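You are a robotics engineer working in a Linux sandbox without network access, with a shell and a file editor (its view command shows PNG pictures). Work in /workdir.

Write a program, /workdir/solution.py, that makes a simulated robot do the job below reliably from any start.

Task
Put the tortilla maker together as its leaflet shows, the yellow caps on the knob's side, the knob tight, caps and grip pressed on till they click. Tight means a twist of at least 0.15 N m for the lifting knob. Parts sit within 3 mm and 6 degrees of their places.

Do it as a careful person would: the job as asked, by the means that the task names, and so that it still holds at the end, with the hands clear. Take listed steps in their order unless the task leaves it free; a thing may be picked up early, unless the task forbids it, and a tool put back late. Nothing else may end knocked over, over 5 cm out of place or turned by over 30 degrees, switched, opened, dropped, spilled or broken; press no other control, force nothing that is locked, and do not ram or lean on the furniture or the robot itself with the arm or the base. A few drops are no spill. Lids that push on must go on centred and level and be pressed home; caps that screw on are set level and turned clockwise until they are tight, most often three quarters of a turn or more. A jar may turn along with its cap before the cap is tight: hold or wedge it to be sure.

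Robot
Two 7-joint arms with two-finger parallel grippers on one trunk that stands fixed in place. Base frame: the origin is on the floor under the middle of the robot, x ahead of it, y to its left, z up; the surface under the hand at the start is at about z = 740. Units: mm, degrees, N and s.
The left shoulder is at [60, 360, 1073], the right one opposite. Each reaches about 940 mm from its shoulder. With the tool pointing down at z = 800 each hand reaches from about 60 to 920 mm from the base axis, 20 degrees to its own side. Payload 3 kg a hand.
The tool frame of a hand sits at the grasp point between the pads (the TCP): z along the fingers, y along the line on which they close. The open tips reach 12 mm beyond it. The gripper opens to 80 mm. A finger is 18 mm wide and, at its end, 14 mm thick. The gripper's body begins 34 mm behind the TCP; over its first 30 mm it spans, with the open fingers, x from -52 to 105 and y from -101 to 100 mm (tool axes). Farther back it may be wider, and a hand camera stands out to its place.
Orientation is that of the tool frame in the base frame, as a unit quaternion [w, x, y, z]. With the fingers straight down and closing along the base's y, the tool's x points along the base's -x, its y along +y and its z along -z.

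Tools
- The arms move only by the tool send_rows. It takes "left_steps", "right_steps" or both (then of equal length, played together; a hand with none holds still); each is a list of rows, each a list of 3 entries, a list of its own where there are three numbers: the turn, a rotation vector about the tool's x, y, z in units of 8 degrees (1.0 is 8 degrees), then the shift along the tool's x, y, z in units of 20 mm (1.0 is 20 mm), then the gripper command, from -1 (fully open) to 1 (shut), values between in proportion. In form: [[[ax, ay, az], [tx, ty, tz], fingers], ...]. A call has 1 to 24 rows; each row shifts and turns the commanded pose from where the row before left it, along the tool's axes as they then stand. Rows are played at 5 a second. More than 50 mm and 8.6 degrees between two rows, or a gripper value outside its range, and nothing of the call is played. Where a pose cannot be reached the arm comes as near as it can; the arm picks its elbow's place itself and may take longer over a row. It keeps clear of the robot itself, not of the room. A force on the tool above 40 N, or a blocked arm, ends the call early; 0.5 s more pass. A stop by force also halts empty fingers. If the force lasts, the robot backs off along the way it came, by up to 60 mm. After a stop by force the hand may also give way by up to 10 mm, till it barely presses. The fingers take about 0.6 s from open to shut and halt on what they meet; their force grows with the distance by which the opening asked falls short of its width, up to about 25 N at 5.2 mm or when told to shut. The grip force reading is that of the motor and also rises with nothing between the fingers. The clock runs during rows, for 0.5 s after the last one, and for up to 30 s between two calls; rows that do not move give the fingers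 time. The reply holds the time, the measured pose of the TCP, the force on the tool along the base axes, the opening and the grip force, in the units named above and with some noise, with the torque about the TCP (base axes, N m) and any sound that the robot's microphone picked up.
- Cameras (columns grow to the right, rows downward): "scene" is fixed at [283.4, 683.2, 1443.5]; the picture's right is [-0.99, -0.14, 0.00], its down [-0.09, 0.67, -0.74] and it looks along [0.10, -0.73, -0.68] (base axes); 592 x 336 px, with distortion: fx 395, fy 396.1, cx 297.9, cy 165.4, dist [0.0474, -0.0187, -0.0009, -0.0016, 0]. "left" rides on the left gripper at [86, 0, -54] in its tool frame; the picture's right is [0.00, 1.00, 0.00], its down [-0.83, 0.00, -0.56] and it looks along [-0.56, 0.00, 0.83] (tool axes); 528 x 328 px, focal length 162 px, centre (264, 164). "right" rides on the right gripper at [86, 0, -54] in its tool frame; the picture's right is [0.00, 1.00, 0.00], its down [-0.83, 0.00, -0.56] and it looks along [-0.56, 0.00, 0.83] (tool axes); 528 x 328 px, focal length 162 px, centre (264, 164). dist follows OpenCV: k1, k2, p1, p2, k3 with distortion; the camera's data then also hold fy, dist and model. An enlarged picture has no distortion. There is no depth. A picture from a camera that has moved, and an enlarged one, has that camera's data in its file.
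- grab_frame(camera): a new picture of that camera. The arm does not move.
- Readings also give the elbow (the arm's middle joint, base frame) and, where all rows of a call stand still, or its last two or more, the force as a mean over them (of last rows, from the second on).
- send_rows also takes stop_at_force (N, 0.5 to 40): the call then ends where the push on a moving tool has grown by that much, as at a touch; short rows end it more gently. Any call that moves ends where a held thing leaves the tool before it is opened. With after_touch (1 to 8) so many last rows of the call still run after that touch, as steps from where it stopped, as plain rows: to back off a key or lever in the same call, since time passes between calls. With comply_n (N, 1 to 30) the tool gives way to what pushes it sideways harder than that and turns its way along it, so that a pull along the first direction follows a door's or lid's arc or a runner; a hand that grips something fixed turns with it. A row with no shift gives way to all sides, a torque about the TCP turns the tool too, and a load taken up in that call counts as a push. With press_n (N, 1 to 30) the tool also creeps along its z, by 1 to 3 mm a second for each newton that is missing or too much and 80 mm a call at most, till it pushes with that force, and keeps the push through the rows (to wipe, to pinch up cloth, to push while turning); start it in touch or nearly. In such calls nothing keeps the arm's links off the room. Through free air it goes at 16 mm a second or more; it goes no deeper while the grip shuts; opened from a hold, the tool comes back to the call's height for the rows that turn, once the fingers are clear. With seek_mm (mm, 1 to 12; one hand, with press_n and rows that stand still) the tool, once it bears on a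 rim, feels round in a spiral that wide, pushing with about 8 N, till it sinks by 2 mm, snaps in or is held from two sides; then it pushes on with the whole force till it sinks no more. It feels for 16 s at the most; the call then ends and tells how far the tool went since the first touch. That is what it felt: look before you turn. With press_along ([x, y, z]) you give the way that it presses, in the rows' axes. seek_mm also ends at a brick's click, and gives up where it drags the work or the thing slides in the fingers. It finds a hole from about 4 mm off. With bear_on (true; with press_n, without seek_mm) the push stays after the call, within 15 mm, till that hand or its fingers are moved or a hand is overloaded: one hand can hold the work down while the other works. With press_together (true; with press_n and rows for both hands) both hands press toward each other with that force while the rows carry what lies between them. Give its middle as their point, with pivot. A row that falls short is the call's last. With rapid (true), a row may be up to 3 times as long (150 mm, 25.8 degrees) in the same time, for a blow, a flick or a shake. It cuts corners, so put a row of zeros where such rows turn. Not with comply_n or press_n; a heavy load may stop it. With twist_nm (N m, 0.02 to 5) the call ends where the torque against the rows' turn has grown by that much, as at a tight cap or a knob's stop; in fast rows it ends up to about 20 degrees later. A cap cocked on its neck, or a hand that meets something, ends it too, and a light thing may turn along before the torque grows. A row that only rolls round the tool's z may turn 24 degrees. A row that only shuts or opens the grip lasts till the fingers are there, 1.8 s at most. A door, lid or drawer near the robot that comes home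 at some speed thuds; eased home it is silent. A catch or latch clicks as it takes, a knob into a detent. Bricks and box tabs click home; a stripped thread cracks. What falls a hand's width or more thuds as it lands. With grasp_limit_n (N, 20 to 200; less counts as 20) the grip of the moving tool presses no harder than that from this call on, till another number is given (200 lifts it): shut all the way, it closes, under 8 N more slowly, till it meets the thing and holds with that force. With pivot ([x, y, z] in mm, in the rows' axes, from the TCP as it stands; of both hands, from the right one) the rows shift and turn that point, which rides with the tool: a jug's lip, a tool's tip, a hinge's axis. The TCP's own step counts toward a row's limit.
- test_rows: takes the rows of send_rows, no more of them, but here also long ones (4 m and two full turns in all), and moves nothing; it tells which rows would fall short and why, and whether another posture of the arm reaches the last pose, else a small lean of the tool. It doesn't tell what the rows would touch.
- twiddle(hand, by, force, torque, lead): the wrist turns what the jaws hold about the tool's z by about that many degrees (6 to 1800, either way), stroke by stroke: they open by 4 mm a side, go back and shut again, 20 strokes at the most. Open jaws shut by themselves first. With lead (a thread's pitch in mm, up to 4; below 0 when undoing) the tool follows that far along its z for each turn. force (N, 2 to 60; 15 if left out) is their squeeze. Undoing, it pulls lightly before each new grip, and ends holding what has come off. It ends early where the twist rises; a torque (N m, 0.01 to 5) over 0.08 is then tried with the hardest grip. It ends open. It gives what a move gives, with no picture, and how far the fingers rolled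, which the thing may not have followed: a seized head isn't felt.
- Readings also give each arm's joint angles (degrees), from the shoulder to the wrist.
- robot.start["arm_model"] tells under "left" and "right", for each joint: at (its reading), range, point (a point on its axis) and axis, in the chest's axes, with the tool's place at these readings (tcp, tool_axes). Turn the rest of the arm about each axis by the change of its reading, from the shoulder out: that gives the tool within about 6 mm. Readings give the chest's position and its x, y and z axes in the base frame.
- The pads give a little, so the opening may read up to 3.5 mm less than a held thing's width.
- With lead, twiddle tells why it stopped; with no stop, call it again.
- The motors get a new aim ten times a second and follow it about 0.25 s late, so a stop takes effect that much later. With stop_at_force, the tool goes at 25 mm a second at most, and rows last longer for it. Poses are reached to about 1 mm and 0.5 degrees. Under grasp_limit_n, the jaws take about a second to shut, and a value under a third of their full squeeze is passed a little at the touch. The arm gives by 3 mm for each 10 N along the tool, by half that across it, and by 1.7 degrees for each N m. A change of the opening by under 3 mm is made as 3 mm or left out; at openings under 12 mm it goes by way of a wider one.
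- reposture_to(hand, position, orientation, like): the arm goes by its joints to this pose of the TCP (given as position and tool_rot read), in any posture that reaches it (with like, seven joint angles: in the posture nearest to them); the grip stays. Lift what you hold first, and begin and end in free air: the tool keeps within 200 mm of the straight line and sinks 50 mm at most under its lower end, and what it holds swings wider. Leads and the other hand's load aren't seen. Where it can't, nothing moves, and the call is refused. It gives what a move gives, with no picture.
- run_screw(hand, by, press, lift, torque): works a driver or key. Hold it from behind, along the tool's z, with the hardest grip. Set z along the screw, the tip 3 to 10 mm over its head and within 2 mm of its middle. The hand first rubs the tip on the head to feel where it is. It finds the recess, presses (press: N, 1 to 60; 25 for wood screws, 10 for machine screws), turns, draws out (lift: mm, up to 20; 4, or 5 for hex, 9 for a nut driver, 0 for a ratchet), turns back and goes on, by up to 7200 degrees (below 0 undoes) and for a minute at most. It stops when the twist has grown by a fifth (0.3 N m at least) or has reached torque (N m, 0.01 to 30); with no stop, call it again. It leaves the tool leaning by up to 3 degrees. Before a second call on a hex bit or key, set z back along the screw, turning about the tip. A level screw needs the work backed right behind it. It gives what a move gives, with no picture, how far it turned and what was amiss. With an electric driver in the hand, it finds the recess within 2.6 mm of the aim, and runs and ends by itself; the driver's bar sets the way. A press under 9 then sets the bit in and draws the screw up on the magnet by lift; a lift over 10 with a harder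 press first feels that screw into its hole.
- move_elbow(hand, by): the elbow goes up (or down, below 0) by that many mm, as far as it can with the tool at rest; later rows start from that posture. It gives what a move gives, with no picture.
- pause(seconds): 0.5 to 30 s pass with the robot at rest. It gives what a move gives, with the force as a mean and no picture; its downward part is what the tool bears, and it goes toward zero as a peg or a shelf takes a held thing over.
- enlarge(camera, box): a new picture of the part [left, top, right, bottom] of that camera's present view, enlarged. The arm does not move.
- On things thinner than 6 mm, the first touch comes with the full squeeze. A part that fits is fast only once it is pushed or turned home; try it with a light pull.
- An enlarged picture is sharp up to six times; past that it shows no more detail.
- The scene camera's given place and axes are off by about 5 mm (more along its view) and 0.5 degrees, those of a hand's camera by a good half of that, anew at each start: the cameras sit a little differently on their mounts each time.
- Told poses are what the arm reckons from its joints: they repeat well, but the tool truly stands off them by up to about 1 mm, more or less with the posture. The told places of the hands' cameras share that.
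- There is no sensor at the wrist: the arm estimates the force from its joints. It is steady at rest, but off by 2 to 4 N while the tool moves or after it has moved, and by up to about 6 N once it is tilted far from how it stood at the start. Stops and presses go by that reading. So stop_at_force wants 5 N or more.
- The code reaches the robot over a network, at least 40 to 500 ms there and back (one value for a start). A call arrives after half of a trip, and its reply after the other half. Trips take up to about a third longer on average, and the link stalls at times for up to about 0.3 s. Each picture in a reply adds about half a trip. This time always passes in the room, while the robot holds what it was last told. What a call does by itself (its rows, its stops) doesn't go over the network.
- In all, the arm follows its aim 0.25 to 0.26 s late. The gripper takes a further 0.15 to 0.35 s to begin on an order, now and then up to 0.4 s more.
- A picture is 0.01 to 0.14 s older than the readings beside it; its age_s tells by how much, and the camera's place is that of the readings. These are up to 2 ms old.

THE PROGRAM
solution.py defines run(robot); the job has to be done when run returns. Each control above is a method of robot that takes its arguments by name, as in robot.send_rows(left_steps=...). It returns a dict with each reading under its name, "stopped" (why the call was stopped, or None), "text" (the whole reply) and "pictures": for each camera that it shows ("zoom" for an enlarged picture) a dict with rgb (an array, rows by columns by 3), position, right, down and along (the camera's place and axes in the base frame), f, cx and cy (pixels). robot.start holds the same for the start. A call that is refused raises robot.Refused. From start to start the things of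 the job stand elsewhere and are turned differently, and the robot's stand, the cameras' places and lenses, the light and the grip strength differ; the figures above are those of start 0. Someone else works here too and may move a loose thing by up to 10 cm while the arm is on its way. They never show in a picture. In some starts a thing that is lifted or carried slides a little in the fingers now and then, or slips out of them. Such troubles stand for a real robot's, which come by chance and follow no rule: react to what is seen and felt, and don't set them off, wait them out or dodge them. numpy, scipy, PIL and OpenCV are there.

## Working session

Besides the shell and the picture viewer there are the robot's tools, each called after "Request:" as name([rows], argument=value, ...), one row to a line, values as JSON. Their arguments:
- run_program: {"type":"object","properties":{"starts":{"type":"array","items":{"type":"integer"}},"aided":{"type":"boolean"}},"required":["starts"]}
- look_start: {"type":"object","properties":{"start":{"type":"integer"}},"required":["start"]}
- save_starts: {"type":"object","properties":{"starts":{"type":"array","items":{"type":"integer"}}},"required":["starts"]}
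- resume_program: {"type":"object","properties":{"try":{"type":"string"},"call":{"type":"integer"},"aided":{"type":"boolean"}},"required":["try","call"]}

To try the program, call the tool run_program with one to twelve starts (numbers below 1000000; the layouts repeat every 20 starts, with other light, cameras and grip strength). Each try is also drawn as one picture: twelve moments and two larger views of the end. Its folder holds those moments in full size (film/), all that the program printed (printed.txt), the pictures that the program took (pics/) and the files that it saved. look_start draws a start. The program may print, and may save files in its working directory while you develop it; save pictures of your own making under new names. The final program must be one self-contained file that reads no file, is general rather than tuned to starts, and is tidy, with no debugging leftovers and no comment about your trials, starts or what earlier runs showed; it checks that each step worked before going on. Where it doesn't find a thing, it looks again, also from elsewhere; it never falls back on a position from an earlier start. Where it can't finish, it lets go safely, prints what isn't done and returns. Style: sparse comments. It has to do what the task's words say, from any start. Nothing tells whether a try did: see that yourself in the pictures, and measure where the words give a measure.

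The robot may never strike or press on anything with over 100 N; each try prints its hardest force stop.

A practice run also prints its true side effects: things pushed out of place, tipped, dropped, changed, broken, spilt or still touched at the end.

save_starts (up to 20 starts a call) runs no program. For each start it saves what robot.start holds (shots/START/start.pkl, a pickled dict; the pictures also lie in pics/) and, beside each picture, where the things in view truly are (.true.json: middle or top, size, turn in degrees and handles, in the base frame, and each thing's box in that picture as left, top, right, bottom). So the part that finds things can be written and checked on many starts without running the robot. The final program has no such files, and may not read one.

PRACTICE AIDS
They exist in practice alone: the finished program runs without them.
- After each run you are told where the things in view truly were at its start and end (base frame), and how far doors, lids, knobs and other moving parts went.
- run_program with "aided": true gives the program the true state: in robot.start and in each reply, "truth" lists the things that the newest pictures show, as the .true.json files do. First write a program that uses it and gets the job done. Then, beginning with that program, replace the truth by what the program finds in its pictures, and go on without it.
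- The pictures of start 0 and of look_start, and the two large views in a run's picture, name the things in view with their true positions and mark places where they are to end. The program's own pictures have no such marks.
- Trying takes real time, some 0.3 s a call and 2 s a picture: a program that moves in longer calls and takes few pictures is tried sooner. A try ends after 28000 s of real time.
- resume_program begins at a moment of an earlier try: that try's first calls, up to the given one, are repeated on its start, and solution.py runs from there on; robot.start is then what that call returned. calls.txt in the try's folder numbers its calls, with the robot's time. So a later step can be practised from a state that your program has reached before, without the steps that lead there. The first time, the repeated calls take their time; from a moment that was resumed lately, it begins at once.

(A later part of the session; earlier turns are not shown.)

```bash
cd /workdir && cat src/d_vision.py src/e_find.py
```

```text
# ---------------------------------------------------------------- pictures and edge fits

def told_pose(picture):
    return frame(picture["position"], [picture["right"], picture["down"], picture["along"]])


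def contrast(slope, dark_side):
    light = slope.mean(-1)
    strength = np.sqrt(light ** 2 + 2 * ((slope - light[..., None]) ** 2).sum(-1))
    return np.where(dark_side * light < 0, 0.25 * strength, strength)


class View:
    def __init__(self, picture, pose, hand=None):
        self.pose = pose
        self.hand = hand
        self.screens = hand.solids[:7] if hand else []
        self.tint = None  # the table's colour to this camera
        self.f = picture["f"]
        self.centre = np.array([picture["cx"], picture["cy"]]) - 0.5
        self.rgb = np.asarray(picture["rgb"])
        self.smooth = cv2.GaussianBlur(self.rgb.astype(np.float32), (0, 0), 0.7)

    def project(self, points):
        p = apply(inv(self.pose), points)
        return p[..., :2] / np.maximum(p[..., 2:], 1) * self.f + self.centre

    def inside(self, uv, margin=2):
        return ((uv >= margin) & (uv <= np.array(self.rgb.shape[1::-1]) - 1 - margin)).all(-1)

    def cover(self, pieces, margin):
        """The pixels on which these convex sets of points fall."""
        mask = np.zeros(self.rgb.shape[:2], np.uint8)
        for points in pieces:
            points = points[apply(inv(self.pose), points)[:, 2] > 8]
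            if len(points):
                cv2.fillConvexPoly(mask, cv2.convexHull(self.project(points).round().astype(np.int32)), 1)
        return cv2.dilate(mask, None, iterations=margin) > 0

    def chroma(self):
        return -np.diff(np.log(self.smooth + 3), axis=2)

    def mask(self, colour):
        warmth, yellowness = np.moveaxis(self.chroma - self.tint, 2, 0)
        redness, light = warmth - 0.52 * yellowness, self.smooth[..., 1]
        grey = (warmth + yellowness < -0.22) & (np.abs(redness) < 0.12)
        if colour == "shade":
            reach = int(self.f / 30) * 2 + 1
            return (light < 0.75 * cv2.morphologyEx(light, cv2.MORPH_CLOSE, np.ones((reach, reach)))) & ~grey & (np.abs(redness + 0.03) < 0.1)
        table = (np.abs(redness) < 0.07) & (np.abs(warmth + yellowness) < 0.17)
        return {"table": table, "other": ~table | (light < 60),
                "walnut": (redness > 0.07) & (redness < 0.3), "red": redness > 0.35, "yellow": redness < -0.13,
                "white": grey & (light > 85), "steel": grey | (light < 60) & (warmth < 0.03),
                "vivid": np.abs(redness) > 0.09}[colour]

    def outline(self, shape, T, screens=()):
        """Rows and body-frame points of the shape's edges that show in this picture."""
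        eye = self.pose[:3, 3]
        rows, points = shape.seen_from(apply(inv(T), eye))
        world = apply(T, points)
        keep = self.inside(self.project(world), 4)
        keep[keep] = ~hidden(world[keep], eye, self.screens + list(screens))
        return rows[keep], points[keep]

    def trace(self, shape, T, reach, screens=()):
        """Finds, across each visible edge and up to reach mm from it, the nearest strong step."""
        rows, points = self.outline(shape, T, screens)
        if not len(rows):
            return None
        edges = shape.edges[rows]
        world = apply(T, points)
        uv = self.project(world)
        run = self.project(apply(T, points + 0.1 * edges[:, 3:6])) - uv
        normal = unit(run)[:, ::-1] * (-1, 1)
        size = apply(inv(self.pose), world)[:, 2] / self.f
        width = np.maximum(reach / size, 1.5)
        pitch = max(0.5, np.median(width) / 24)
        steps = np.arange(-int(width.max() / pitch) - 4, int(width.max() / pitch) + 5) * pitch
        spread = np.linspace(-10, 10, 5) * np.clip(size, 0.6, 2)[:, None]
        grid = uv[:, None, None] + spread[:, :, None, None] * run[:, None, None] + steps[:, None] * normal[:, None, None]
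        strips = cv2.remap(self.smooth, grid.reshape(len(rows), -1, 2).astype(np.float32), None, cv2.INTER_LINEAR,
                           borderMode=cv2.BORDER_REPLICATE).reshape(len(rows), 5, -1, 3).mean(1)
        strips /= strips.mean(1, keepdims=True) + 25
        k = max(1, round(1 / pitch))
        slope, steps = strips[:, 2 * k:] - strips[:, :-2 * k], steps[k:-k]
        strength = contrast(slope, edges[:, 13:14])
        left, mid, right = strength[:, :-2], strength[:, 1:-1], strength[:, 2:]
        worth = np.sqrt(mid) * (mid >= left) * (mid > right) * np.exp(-(steps[1:-1] / width[:, None]) ** 2)
        pick = np.arange(len(rows)), worth.argmax(1)
        left, mid, right = left[pick], mid[pick], right[pick]
        offset = steps[1:-1][pick[1]] + pitch * np.clip((right - left) / (4 * mid - 2 * left - 2 * right + 1e-9), -1, 1)
        sure = np.clip((mid - 0.025) / 0.075, 0, 1) * (worth.max(1) > 0.03)
        return {"view": self, "rows": rows, "points": points, "normal": normal, "size": size, "sure": sure,
                "weight": edges[:, 14], "found": uv + offset[:, None] * normal, "offset": offset, "width": width}


def sweep(views, shape, T, moves, blur, screens=()):
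    """How well the edges of the shape at T fall on the pictures' edges after each of the moves."""
    total, count = np.zeros(len(moves)), 1e-9
    for view in views:
        rows, points = view.outline(shape, T, screens)
        if len(rows) < 6:
            continue
        thin = slice(None, None, len(rows) // 150 + 1)
        edges, world = shape.edges[rows][thin], apply(T, points[thin])
        sigma = blur * view.f / np.linalg.norm(world.mean(0) - view.pose[:3, 3])
        image = cv2.GaussianBlur(np.log(view.smooth + 25), (0, 0), max(sigma, 0.5))
        ends = np.stack([world, world + edges[:, 3:6] @ T[:3, :3].T])
        uv, ahead = view.project(np.einsum("mij,knj->kmni", moves[:, :3, :3], ends) + moves[:, None, :3, 3])
        across = unit(ahead - uv)[..., ::-1] * (-1, 1) * max(sigma, 1)
        a, b = (cv2.remap(image, (uv + s * across).astype(np.float32), None, cv2.INTER_LINEAR,
                          borderMode=cv2.BORDER_REPLICATE) for s in (1, -1))
        strength = contrast(a - b, edges[:, 13]) * view.inside(uv)
        total += strength / (strength + 0.15) @ edges[:, 14]
        count += edges[:, 14].sum()
    return total / count


def moves_about(axes, *ranges):
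    """All combinations of shifts along and turns about the axes."""
    v = np.stack(np.meshgrid(*ranges), -1).reshape(-1, 6)
    moves = np.tile(np.eye(4), (len(v), 1, 1))
    moves[:, :3, :3], moves[:, :3, 3] = Rotation.from_rotvec(v[:, 3:], degrees=True).as_matrix(), v[:, :3]
    return axes @ moves @ inv(axes)


def span(limit, step):
    return np.arange(-limit, limit + step / 2, step)


def misses(traces, T):
    """Distances, in pixels, from the shape's edges to the steps that were found."""
    return np.concatenate([np.sum((t["view"].project(apply(T, t["points"])) - t["found"]) * t["normal"], 1)
                           for t in traces])


def gather(traces, key):
    return np.concatenate([t[key] for t in traces])


def robust_step(residual, x, sigma, traces, rounds=4):
    """Gauss-Newton step with outliers faded out and a prior of spread sigma about zero."""
    r0 = residual(x)
    free = np.flatnonzero(sigma)
    J = np.stack([(residual(x + 1e-3 * np.eye(len(x))[k]) - r0) / 1e-3 for k in free], 1)
    trust = gather(traces, "sure") * gather(traces, "weight")
    width = gather(traces, "width")
    prior = np.diag(1 / sigma[free] ** 2)
    dx = np.zeros(len(free))
    for scale in np.linspace(0.7, 0.3, rounds):
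        w = trust / (1 + ((r0 + J @ dx) / (scale * width)) ** 2) ** 2 / np.maximum(1, width / 3) ** 2
        dx = -np.linalg.solve(J.T @ (J * w[:, None]) + prior, J.T @ (w * r0) + prior @ x[free])
    x = x.copy()
    x[free] += dx
    return x


def trace_all(views, shape, T, reach, screens=()):
    return [t for t in (v.trace(shape, T, reach, screens) for v in views) if t]


def support(views, shape, T, screens=(), tolerance=0.6):
    """The share of the shape's visible edges that the pictures bear out."""
    traces = trace_all(views, shape, T, 1.5 * tolerance, screens)
    if not traces or len(gather(traces, "rows")) < 8:
        return 0.0
    close = np.abs(gather(traces, "offset")) < np.maximum(tolerance / gather(traces, "size"), 1.0)
    return float(np.average(close * gather(traces, "sure"), weights=gather(traces, "weight")))


def fit(views, shape, T, sigma, reaches=(4, 2, 1, 0.5), screens=(), axes=None):
    """Moves the shape onto its edges. sigma is its freedom along and about the axes (default: the base's)."""
    axes = shift(apply(T, shape.skin.mean(0))) if axes is None else axes
    rest = inv(axes) @ T
    x = np.zeros(6)
    for reach in reaches:
        traces = trace_all(views, shape, axes @ motion(x) @ rest, reach, screens)
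        if traces:
            x = robust_step(lambda v: misses(traces, axes @ motion(v) @ rest), x, np.array(sigma, float), traces)
    T = axes @ motion(x) @ rest
    return T, support(views, shape, T, screens, max(0.6, 0.6 * reaches[-1]))


# ---------------------------------------------------------------- finding things

def table_tint(views):
    """The table's colour: the warmer half of the brighter half of what lies on its plane."""
    spots = np.stack(np.meshgrid(span(180, 12) + 650, span(480, 12), TABLE), -1).reshape(-1, 3)
    samples = []
    for view in views:
        uv = view.project(spots)
        u, v = uv[view.inside(uv)].round().astype(int).T
        if len(u) > 50:
            samples.append(view.chroma[v, u][view.smooth[v, u, 1] >= np.median(view.smooth[v, u, 1])])
    samples = np.vstack(samples)
    tint = np.median(samples[samples[:, 1] > np.median(samples[:, 1])], 0)
    for _ in range(3):
        tint = samples[np.linalg.norm(samples - tint, axis=1) < 0.08].mean(0)
    return tint


COLOUR = {"base": "walnut", "plate": "walnut", "lever": "walnut", "tall post": "walnut", "short post": "walnut",
          "leaflet": "white", "liner": "white", "holder": "shade", "rest": "other", "grip": "red", "knob": "red",
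          "cap": "yellow", "pin": "steel"}
UPRIGHT = np.eye(4)
POST_STANCES = [UPRIGHT, turn(Y, 90), turn(X, 90), turn(X, 180)]
STANCES = {"leaflet": [turn(Y, 30)], "lever": [UPRIGHT, turn(Y, 90)], "short post": POST_STANCES, "tall post": POST_STANCES,
           "cap": [UPRIGHT, turn(Y, 90), turn(Y, -90)], "grip": [UPRIGHT, turn(Y, -90)], "knob": [UPRIGHT, turn(Y, 74), turn(Y, 180)]}
LOOKALIKES = {"base": [turn(Z, 180)], "plate": [turn(Z, 180)], "liner": [turn(Z, a) for a in (90, 180, 270)],
              "lever": [shift(0, 7, 0) @ turn(Z, 180), shift(0, 31, 0) @ turn(Z, 180)],
              "short post": [shift(0, 0, 66) @ turn(X, 180)], "tall post": [shift(0, 0, 90) @ turn(X, 180)],
              "cap": [shift(17.4, 0, 0) @ turn(Z, 180)], "grip": [shift(57, 0, 0) @ turn(Z, 180)]}
REGION = np.array([(150, -660), (1100, 520)])
CELL = 4


def hull(views, colour, corner, size, known=(), cell=CELL, doubt=0.02):
    """For each cell of a grid (z, x, y), the share of the views in which it has the colour."""
    hits, votes = np.zeros((2, size[2], size[0], size[1]), np.float32)
    for view in views:
        mask = view.mask(colour)
        explained = view.cover([p for t in known if colour in ("vivid", "other", COLOUR.get(t.kind)) for p in t.pieces], 2)
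        screened = view.cover([p for t in known for p in t.pieces], 1)
        weight = np.where(explained, 0.05, np.where(screened & ~mask, 0.3, 1.0)) * ~view.cover(view.hand.pieces[:7], 5)
        layers = np.dstack([weight * np.where(explained, 0.4, mask), weight]).astype(np.float32)
        lens = np.array([(view.f, 0, view.centre[0]), (0, view.f, view.centre[1]), (0, 0, 1)]) @ inv(view.pose)[:3]
        for k in range(size[2]):
            to_pixels = np.c_[cell * lens[:, 1], cell * lens[:, 0], lens @ (*corner[:2], corner[2] + cell * k, 1)]
            warped = cv2.warpPerspective(layers, to_pixels, (size[1], size[0]), flags=cv2.INTER_NEAREST | cv2.WARP_INVERSE_MAP)
            hits[k] += warped[..., 0]
            votes[k] += warped[..., 1]
    return hits / (votes + doubt)


@functools.cache
def probes(kind, stance):
    """A stance set on the floor, and points that should and should not have the thing's colour."""
    shape = SHAPES[kind]
    T = STANCES.get(kind, [UPRIGHT])[stance]
    if kind == "leaflet":
        foot = np.outer(span(205, 10), Y) + Z
        ends = np.array([(x, y, 1) for x in range(3, 20, 2) for y in (-200, 200)])
        return raised(T, 5), np.vstack([foot + 6 * X, ends]), np.vstack([foot - 6 * X, ends * (1, 1.15, 1)])
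    if kind == "rest":
        loads = [(-81, -43), (-81, -3), (52, -43), (52, -3), (-20, 39), (20, 39)]
        gaps = [(x, y) for x in (-81, -20, 52) for y in (-23, 16, -62)] + [(85, -43), (85, -3), (-60, 39), (60, 39)]
        return T, *(np.array([(x + d, y + e, 16) for x, y in spots for d in (-4, 4) for e in (-3, 3)]) for spots in (loads, gaps))
    T = T @ shift(-shape.skin.mean(0))
    T = raised(T, -apply(T, shape.skin)[:, 2].min())
    if kind == "holder":
        holes = np.array([(x + dx, dy, 21) for x in (-72, -24, 24, 72) for dx in (-4, 4) for dy in (-7, 0, 7)])
        return T, holes, np.vstack([holes + 17 * X, holes - 17 * X])
    skin, solids = apply(T, shape.skin), shape.placed(T)
    points = np.random.default_rng(0).uniform(skin.min(0) - (9, 9, 0), skin.max(0) + 9, (40000, 3))
    gap, lateral = clearances(points, solids), clearances(points * (1, 1, 0), [p[np.abs(p[:, 2]) < 0.9] for p in solids])
    return T, points[gap < -0.7][:160], points[(gap > 4) & (gap < 9) & (lateral > -10)][:160]


def alike(kind, A, B, shift_limit, turn_limit):
    shape = SHAPES[kind]
    if np.linalg.norm(apply(A, shape.middle) - apply(B, shape.middle)) > shift_limit:
        return False
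    if kind in ROUND:
        return lean(A[:3, :3] @ ROUND[kind], B[:3, :3] @ ROUND[kind]) < turn_limit
    return min(angle(A @ twin, B) for twin in twins(kind)) < turn_limit


def guesses(grid, corner, kind, levels, count):
    """The poses at which the thing best fills the coloured cells."""
    shape = SHAPES[kind]
    large = np.linalg.norm(shape.hi - shape.lo) > 150
    pad = 60 if large else 20
    padded = np.pad(grid, ((0, 26), (pad, pad), (pad, pad)), "edge")
    strides = np.array(padded.strides)[[1, 2, 0]] // padded.itemsize
    yaws = span(40, 2) if kind == "leaflet" else range(0, 360, 4 if large else 15)
    found = []
    for stance, level in itertools.product(range(len(STANCES.get(kind, [UPRIGHT]))), levels):
        pose, inner, outer = probes(kind, stance)
        layer = grid[min(int((level + inner[:, 2].mean()) / CELL), len(grid) - 1)]
        cells = np.argwhere(cv2.dilate(layer, None, iterations=9 if kind in ("holder", "rest") else 1) > 0.55)
        cells = cells[(cells % 2 == 0).all(1)] if large else cells
        for yaw in yaws if len(cells) else ():
            spun = shift(CELL / 2, CELL / 2, level) @ turn(Z, yaw)
            filled, spilt = (padded.ravel()[((cells + pad) @ strides[:2])[:, None] + (apply(spun, p) // CELL).astype(int) @ strides]
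                             for p in (inner, outer))
            score = filled.mean(1) - 0.6 * spilt.mean(1)
            found += [(score[k], (*(corner[:2] + CELL * cells[k]), TABLE + level), yaw, pose) for k in np.argsort(-score)[:3]]
    best = []
    for score, place, yaw, pose in sorted(found, key=lambda f: -f[0]):
        if len(best) == count or score < 0.3 or best and score < best[0][0] - 0.15:
            break
        T = shift(place) @ turn(Z, yaw) @ pose
        if not any(alike(kind, T, U, 15, 25) for _, U in best):
            best.append((score, T))
    return best


def sharpest(views, thing, count=5):
    points = thing.points
    shares = [v.inside(v.project(points)).mean() for v in views]
    showing = [v for v, share in zip(views, shares) if share > 0.4 * max(shares)]
    return sorted(showing, key=lambda v: np.linalg.norm(v.pose[:3, 3] - thing.middle) / v.f)[:count]


def screens_for(thing, known):
    return [s for t in known if t is not thing and t.kind in SHAPES and t.clearance(thing.points, cap=90) < 90 for s in t.solids]


def grounded(thing):
    """The pose set exactly level on the table or on the rest; None where the thing doesn't lie so."""
    up = max(np.vstack([thing.pose[:3, :3].T, -thing.pose[:3, :3].T]), key=lambda axis: axis[2])
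    T = shift(thing.middle) @ turn(unit(np.cross(up, Z)), lean(up, Z)) @ shift(-thing.middle) @ thing.pose
    drop = min(apply(T, thing.shape.skin)[:, 2].min() - TABLE - np.array([-0.5, 5.5]), key=abs)
    return raised(T, -drop) if lean(up, Z) < 2.5 and abs(drop) < 2.5 else None


def settle(views, thing, known):
    """Takes a rough pose to the best one near it. Returns how well that is borne out."""
    views, screens, shape = sharpest(views, thing), screens_for(thing, known), thing.shape
    large = np.linalg.norm(shape.hi - shape.lo) > 150
    slide = span(15, 3) if large else span(6, 2)
    moves = moves_about(shift(thing.middle), slide, slide, 0, 0, 0, span(2, 2) if large else span(14, 7))
    T = moves[np.argmax(sweep(views, shape, thing.pose, moves, 1.5, screens))] @ thing.pose
    results = [fit(views, shape, T, (6, 6, 1, 0.3, 0.3, 6), (4, 2, 1.2), screens)]
    if results[0][1] < 0.85 and thing.kind not in ("rest", "holder", "leaflet"):
        T, score = fit(views, shape, T, (6, 6, 6, 10, 10, 10), (6, 4, 3, 2, 1.2), screens)
        results.append((T, score - 0.04))
    thing.pose, score = max(results, key=lambda r: r[1])
    overlap = -min([t.clearance(thing.points) for t in known if t.kind in SHAPES] + [thing.points[:, 2].min() - TABLE])
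    return score if overlap < 6 else 0.0


def search(views, kind, known, area, levels=(0,)):
    """The likeliest thing of this kind in the area that is not yet known, and how sure that is."""
    corner = np.r_[area[0], TABLE + CELL / 2]
    height = max(levels) + (100 if kind in ("tall post", "short post", "grip") else 52)
    grid = hull(views, COLOUR[kind], corner, (np.r_[area[1] - area[0], height] // CELL).astype(int).tolist(), known)
    best, top, filled = None, 0.0, 0.0
    for filling, T in guesses(grid, corner, kind, levels, 12):
        thing = Thing(kind, T)
        score = settle(views, thing, known)
        if score + filling > top + filled:
            best, top, filled = thing, score, filling
        if top > 0.88:
            break
    for T in [best.pose @ other for other in LOOKALIKES.get(kind, ())] if best else ():
        thing = Thing(kind, T)
        score = settle(views, thing, known)
        if score > top:
            best, top = thing, score
    return best, top


def table_area(views):
    size = (np.ptp(REGION, axis=0) // CELL).tolist()
    top = hull(views, "table", np.r_[REGION[0], TABLE], size + [1])[0] > 0.5
    top = cv2.morphologyEx(top.astype(np.uint8), cv2.MORPH_OPEN, np.ones((5, 5)))
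    rows = top.mean(1) > 0.25
    return np.array([REGION[0] + CELL * np.array([rows.argmax(), (top[rows].mean(0) > 0.15).argmax()]), REGION[1]])


def clutter(views, known, area, cell=12):
    """Blocks around whatever else stands on the table."""
    corner = np.r_[area[0], TABLE + cell / 2]
    grid = hull(views, "vivid", corner, (np.ptp(area, axis=0) // cell).astype(int).tolist() + [12], known, cell, 1.0) > 0.72
    points = corner + cell * np.argwhere(grid & grid[:4].any(0))[:, [1, 2, 0]]
    points = points[clearances(points, [s for t in known for s in t.solids]) > 22]
    tiles = points[:, :2] // (4 * cell)
    groups = [points[(tiles == tile).all(1)] for tile in np.unique(tiles, axis=0)]
    shape = Shape()
    for group in (g for g in groups if len(g) > 3):
        shape.block((*(group.min(0)[:2] - cell / 2), TABLE), group.max(0) + cell / 2, 24)
    return [Thing("clutter", np.eye(4), shape)] if shape.solids else []
```

```bash
cd /workdir && cat src/e_kin.py src/f_arm.py
```

```text
# ---------------------------------------------------------------- kinematics

def spin(v, axis, a):
    c, s = np.cos(a)[..., None], np.sin(a)[..., None]
    return v * c + np.cross(axis, v) * s + axis * (v @ axis)[..., None] * (1 - c)


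def spin_angle(axis, u, v):
    return np.arctan2(np.cross(u, v) @ axis, np.sum(u * v, -1) - (u @ axis) * (v @ axis))


def two_spins(first, second, u, v, branch):
    """Angles about two crossing axes, taken in this order, that bring u to v."""
    k = first @ second
    a, b = (u @ first - k * (v @ second)) / (1 - k * k), (v @ second - k * (u @ first)) / (1 - k * k)
    rest = (np.sum(u * u, -1) - a * a - b * b - 2 * a * b * k) / (1 - k * k)
    c = branch * np.sqrt(np.where(rest < 0, np.nan, rest))
    mid = a[..., None] * first + b[..., None] * second + c[..., None] * np.cross(first, second)
    return spin_angle(first, u, mid), spin_angle(second, mid, v)


class Chain:
    """Forward and inverse kinematics of one arm."""

    def __init__(self, model, chest):
        self.zero = np.array(model["at"])
        self.low, self.high = np.array(model["range"]).T
        self.points = apply(chest, model["point"])
        self.axes = unit(np.array(model["axis"]) @ chest[:3, :3].T)
        self.tool = chest @ frame(model["tcp"], model["tool_axes"])
        self.shoulder = self.points[0]

    def forward(self, q):
        """The tool's pose, the elbow and the wrist."""
        T, joints = np.eye(4), []
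        for point, axis, a in zip(self.points, self.axes, q - self.zero):
            joints.append(apply(T, point))
            step = turn(axis, a)
            step[:3, 3] = point - step[:3, :3] @ point
            T = T @ step
        return T @ self.tool, joints[3], joints[4]

    def postures(self, T, rolls):
        """Joint angles that reach T with the last joint at each of the rolls, and how awkward each is."""
        P, A = self.points, self.axes
        S, W = self.shoulder, P[4]
        if np.linalg.norm(T[:3, 3] - 207 * T[:3, 2] - S) > 810:
            return np.zeros((0, 7)), np.zeros(0)
        G = T @ inv(self.tool)
        t7, b1, b2 = (g.ravel() for g in np.meshgrid(np.radians(rolls - self.zero[6]), (1, -1), (1, -1)))
        seen = spin(apply(inv(G), S) - P[6], A[6], t7) + P[6] - W
        u, v = W - P[3], S - P[3]
        cosine = (u @ u + v @ v - np.sum(seen ** 2, 1)) / (2 * np.linalg.norm(u) * np.linalg.norm(v))
        folded = spin_angle(A[3], u, v)
        t4 = folded - np.sign(folded) * np.arccos(np.where(np.abs(cosine) > 1, np.nan, cosine))
        t6, t5 = two_spins(A[5], A[4], seen, spin(v, A[3], -t4) - u, b1)
        keep = np.isfinite(t5)
        t4, t5, t6, t7, b2 = (a[keep] for a in (t4, t5, t6, t7, b2))
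        upper = np.array([A[2], A[3], -v])[:, None]
        for axis, t in zip(A[3:], (t4, t5, t6, t7)):
            upper = spin(upper, axis, -t)
        upper = upper @ G[:3, :3].T
        t2, t1 = two_spins(A[1], A[0], A[2], upper[0], b2)
        t3 = spin_angle(A[2], A[3], spin(spin(upper[1], A[0], -t1), A[1], -t2))
        q = np.degrees(np.stack([t1, t2, t3, t4, t5, t6, t7], 1)) + self.zero
        q[:, :6] = (q[:, :6] + 180) % 360 - 180
        spare = np.minimum(q - self.low, self.high - q)
        spare[:, 3] = np.minimum(2 * spare[:, 3], q[:, 3] - 28)
        rise = upper[2][:, 2]
        cost = (np.sum(np.clip(1 - spare / 25, 0, None) ** 2, 1) * 4 + (q[:, 2] / 70) ** 2 + (q[:, 4] / 90) ** 2
                + 3 * upper[1][:, 2] ** 2)
        good = (spare.min(1) > 6) & (rise > 40) & (np.abs(q[:, [2, 4]]).max(1) < 105) & (np.abs(upper[1][:, 2]) < 0.75)
        return q[good], cost[good]

    def solve(self, T, near=None, passes=2):
        """The easiest posture for T, or the one closest to near, and how awkward it is."""
        rolls, best = np.arange(self.low[6], self.high[6], 2.0), (None, np.inf)
        for _ in range(passes):
            q, cost = self.postures(T, rolls)
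            if not len(q):
                break
            k = np.argmin(cost if near is None else cost + np.sum(((q - near) / 30) ** 2, 1))
            best, rolls = (q[k], cost[k]), q[k, 6] + np.linspace(-2, 2, 81)
        return best


# ---------------------------------------------------------------- an arm

class Lost(Failed):
    """The held part has left the fingers."""


class World:
    """The link to the robot, its newest readings and the things that it knows of."""

    def __init__(self, robot):
        self.robot = robot
        self.state = dict(robot.start)
        self.things = []
        self.area = None
        self.heights = [TABLE]  # of the base's underside, as measured so far
        self.heard = ""
        self.arms = {side: Arm(self, side) for side in HANDS}

    def call(self, control, **arguments):
        reply = getattr(self.robot, control)(**arguments)
        self.state.update(reply)
        self.heard += reply["text"]
        for arm in self.arms.values():
            if arm.held and arm.gap < 2.5:
                thing, arm.held = arm.held, None
                thing.pose = arm.pose @ arm.hold
                arm.aim = arm.pose
                raise Lost(f"the {thing.kind} slipped out of the fingers")
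        return reply

    def play(self, paths, **options):
        """Sends each arm through its poses. Returns why it stopped early, if it did."""
        for first in range(0, max(map(len, paths.values())), 24):
            steps = {arm.side + "_steps": arm.rows(path[first:first + 24]) for arm, path in paths.items()}
            stopped = self.call("send_rows", **steps, **options)["stopped"]
            if stopped or "press_n" in options:
                for arm in paths:
                    arm.aim = arm.pose
                return stopped
        return None

    def all(self, kind):
        return [t for t in self.things if t.kind == kind]

    def around(self, ignore=()):
        held = [arm.held for arm in self.arms.values()]
        return [t for t in self.things if t not in held and t not in ignore]

    def loose(self, kind):
        return [t for t in self.all(kind) if not t.seated]

    @property
    def base(self):
        return self.all("base")[0]

    @property
    def assembly(self):
        return [self.base] + [t for t in self.things if t.seated]

    def carry(self, move):
        for thing in self.assembly:
            thing.pose = move @ thing.pose

    def clearance(self, points, radii=0.0, ignore=()):
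        return min([float((points[:, 2] - radii).min()) - TABLE] + [t.clearance(points, radii) for t in self.around(ignore)])


class Arm:
    def __init__(self, world, side):
        self.world, self.side = world, side
        start = world.state
        self.chain = Chain(start["arm_model"][side], frame(start["chest position"], start["chest axes"]))
        self.aim = self.pose
        self.opening = 80.0
        self.held = self.hold = self.entry = self.tint = None
        self.told_mount = self.mount = inv(self.pose) @ told_pose(start["pictures"][side])
        self.wide = start["pictures"][side]
        self.home = pinch((390, 370 * SIDE[side], TABLE + 300))
        self.home_joints = self.chain.solve(self.home)[0]

    def read(self, name):
        return np.array(self.world.state[f"{self.side}_{name}"], float)

    @property
    def pose(self):
        T = shift(self.read("position"))
        T[:3, :3] = Rotation.from_quat(np.roll(self.read("tool_rot"), -1)).as_matrix()
        return T

    @property
    def gap(self):
        return float(self.read("finger_gap"))

    @property
    def other(self):
        return self.world.arms[OTHER[self.side]]

    def rows(self, path):
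        rows = []
        for T in path:
            step, self.aim = inv(self.aim) @ T, T
            rows.append([(rotvec(step) / 8).tolist(), (step[:3, 3] / 20).tolist(), 1 - self.opening / 40])
        return rows

    def path(self, T, speed):
        count = max(distance(self.aim, T) / (speed / 5), angle(self.aim, T) / 7, 1)
        return between(self.aim, T, int(np.ceil(count)))

    def line(self, T, speed=150, **options):
        return self.world.play({self: self.path(T, speed)}, **options)

    def go(self, T, speed=150, **options):
        """A straight move that must not meet anything."""
        stopped = self.line(T, speed, **options)
        if stopped or distance(self.pose, T) > 8 or angle(self.pose, T) > 4:
            self.aim = self.pose
            raise Failed(f"the {self.side} arm did not arrive ({stopped})")

    def rest(self, rows=1):
        self.world.play({self: [self.aim] * rows})

    def fingers(self, opening):
        if opening != self.opening:
            self.opening = float(opening)
            self.rest()

    def links(self, q):
        """Balls that cover the wrist and the forearm."""
        T, elbow, wrist = self.chain.forward(q)
        centres = np.vstack([apply(T, [(0, 0, -150), (0, 0, -200), (0, 0, -250)]), np.linspace(wrist, elbow, 7)])
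        return centres, np.array([48] * 3 + [72] * 7)

    def room(self, T, opening, q=None, ignore=()):
        """How far the hand at T, and the arm at q, stay from everything on the table."""
        room = self.world.clearance(apply(T, hand_shape(round(opening)).skin), ignore=ignore)
        return room if q is None else min(room, self.world.clearance(*self.links(q), ignore=ignore))

    def effort(self, T, opening, ignore=(), beside=None):
        """How awkward and how tight the pose is; infinite where it can't be taken."""
        q, cost = self.chain.solve(T, passes=1)
        apart = 0 if q is None else self.apart(q, self.other.home_joints if beside is None else beside)
        if apart < 15:
            return np.inf
        cost += max(0, -SIDE[self.side] * T[1, 3]) / 100 + 30 / (apart - 10) - 1
        pieces = hand_shape(round(opening)).pieces
        for points, radii in ((apply(T, np.vstack(pieces[:6])), 0), (apply(T, np.vstack(pieces[6:])), 2), self.links(q)):
            room = self.world.clearance(points, radii, ignore)
            if room < 0.8:
                return np.inf
            cost += 3 / room
        return cost

    def apart(self, q, other_q):
        """The room between the two arms."""
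        tools, balls = [], []
        for arm, joints in ((self, q), (self.other, other_q)):
            tools.append(Thing("hand", arm.chain.forward(joints)[0], hand_shape(30)))
            balls.append(arm.links(joints))
        (a, ra), (b, rb) = balls
        return min((np.linalg.norm(a[:, None] - b, axis=2) - ra[:, None] - rb).min(), tools[0].clearance(b, rb),
                   tools[1].clearance(a, ra), tools[0].clearance(tools[1].points[::3]))

    def is_free(self, q0, q1):
        """Whether the way from one posture to the other, by the joints or straight, clears everything."""
        count = int(np.abs(q1 - q0).max() / 2.5) + 2
        straight = np.linspace(*(self.chain.forward(q)[0][:3, 3] for q in (q0, q1)), count)
        for q, point in zip(np.linspace(q0, q1, count), straight):
            swung = self.chain.forward(q)[0]
            for T in (swung, shift(point - swung[:3, 3]) @ swung):
                if self.room(T, self.gap, q) < 14 or self.held and self.world.clearance(apply(T @ self.hold, self.held.shape.skin)) < 14:
                    return False
            if self.apart(q, self.other.read("joint angles")) < 14:
                return False
        return True

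    def route(self, T):
        """How far to go up first, the postures to swing through, and how far to come down to T."""
        goal, now = self.chain.solve(T)[0], self.read("joint angles")
        if goal is None:
            raise Failed(f"a place is out of the {self.side} arm's reach")
        lifts = (0, 25, 50, 80, 120, 170, 230)
        starts = {h: self.chain.solve(raised(self.aim, h), now)[0] if h else now for h in lifts}
        ends = {h: self.chain.solve(raised(T, h), goal)[0] for h in lifts}
        ups, downs = ([h for h, q in postures.items() if q is not None and self.is_free(q, q)] for postures in (starts, ends))
        aside = lambda q: self.chain.solve(shift(-30, 150 * SIDE[self.side], 0) @ self.chain.forward(q)[0], q)[0]
        detours = (lambda a, b: [], lambda a, b: [np.r_[self.home_joints[:6], (a[6] + b[6]) / 2]],
                   lambda a, b: [aside(b)], lambda a, b: [aside(a)])
        for detour, (up, down) in itertools.product(detours, sorted(itertools.product(ups, downs), key=sum)):
            stops = detour(starts[up], ends[down]) + [ends[down]]
            if stops[0] is not None and all(self.is_free(a, b) for a, b in zip([starts[up]] + stops, stops)):
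                return up, stops, down
        raise Failed(f"no free way for the {self.side} arm")

    def travel(self, T):
        up, stops, down = self.route(T)
        while up:
            self.go(raised(self.aim, up))
            up, stops, down = self.route(T)
        for q in stops[:-1]:
            self.swing(self.chain.forward(q)[0], q)
        self.swing(raised(T, down), stops[-1])
        if down:
            self.go(T, 100)

    def swing(self, T, q):
        quaternion = np.roll(Rotation.from_matrix(T[:3, :3]).as_quat(), 1)
        try:
            stopped = self.world.call("reposture_to", hand=self.side, position=T[:3, 3].tolist(),
                                      orientation=quaternion.tolist(), like=q.tolist())["stopped"]
        except self.world.robot.Refused:
            now, start, path = self.read("joint angles"), self.aim, []
            for pose in [self.chain.forward(p)[0] for p in np.linspace(now, q, 12)[1:-1]] + [T]:
                path += self.path(pose, 150)
                self.aim = pose
            self.aim = start
            stopped = self.world.play({self: path})
        self.aim = T
        if stopped or distance(self.pose, T) > 8 or angle(self.pose, T) > 4:
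            self.aim = self.pose
            raise Failed(f"the {self.side} arm did not arrive ({stopped})")

    def park(self):
        if distance(self.aim, self.home) > 30:
            self.travel(self.home)

    def picture(self, points=None, box=None):
        """The camera's picture, enlarged to a box or to what holds the points (tool frame)."""
        size = np.array(self.wide["rgb"].shape[1::-1])
        if box is None:
            uv = np.clip(View(self.wide, self.mount).project(points), 0, size)
            half = size / 2 * np.clip(((np.ptp(uv, axis=0) + 12) / size).max(), 1 / 6, 1)
            middle = np.clip((uv.min(0) + uv.max(0)) / 2, half, size - half)
            box = np.r_[middle - half, middle + half] / np.tile(size, 2)
        pixels = [int(round(v)) for v in np.tile(size, 2) * box]
        return self.world.robot.enlarge(camera=self.side, box=pixels)["pictures"]["zoom"]

    def look(self, points=None, box=None):
        """A view of the points (base frame), or of a share of the whole picture."""
        picture = self.picture(None if points is None else apply(inv(self.pose), points), box)
        tool = told_pose(picture) @ inv(self.told_mount)
        view = View(picture, tool @ self.mount, Thing("hand", tool, hand_shape(round(self.gap))))
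        view.tint = self.tint
        return view

    def calibrate(self):
        """Finds where the camera truly sits on the hand, from the finger pads at two openings."""
        shots = []
        for opening in (80, 26):
            self.fingers(opening)
            pads = pad_shape(self.gap)
            if not shots:
                view = View(self.picture([(0, -70, -15), (0, 70, 25)]), self.mount)
                moves = moves_about(self.mount, span(8, 1), span(8, 1), span(15, 1.5), 0, 0, 0)
                found = fit([view], pads, moves[np.argmax(sweep([view], pads, np.eye(4), moves, 0.6))],
                            (3, 3, 3, 0, 0, 1), (1.5, 1, 0.5), axes=self.mount)[0]
                self.mount = inv(found) @ self.mount
            halves = np.array_split(pads.edges[:, :3], 2)
            shots += [(View(self.picture(half), self.mount), pads) for half in halves]
        x = np.zeros(6)
        moved = lambda v: self.mount @ motion(v) @ inv(self.mount)
        for reach in (1.2, 0.8, 0.5, 0.3, 0.25):
            traces = [t for view, pads in shots for t in trace_all([view], pads, moved(x), reach)]
            x = robust_step(lambda v: misses(traces, moved(v)), x, np.array([3, 3, 3, 0.5, 0.5, 0.5]), traces)
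        if np.mean([support([view], pads, moved(x), tolerance=0.2) for view, pads in shots]) < 0.6:
            self.mount = self.told_mount
            raise Failed(f"the {self.side} camera does not show its fingers")
        self.mount = inv(moved(x)) @ self.mount
```

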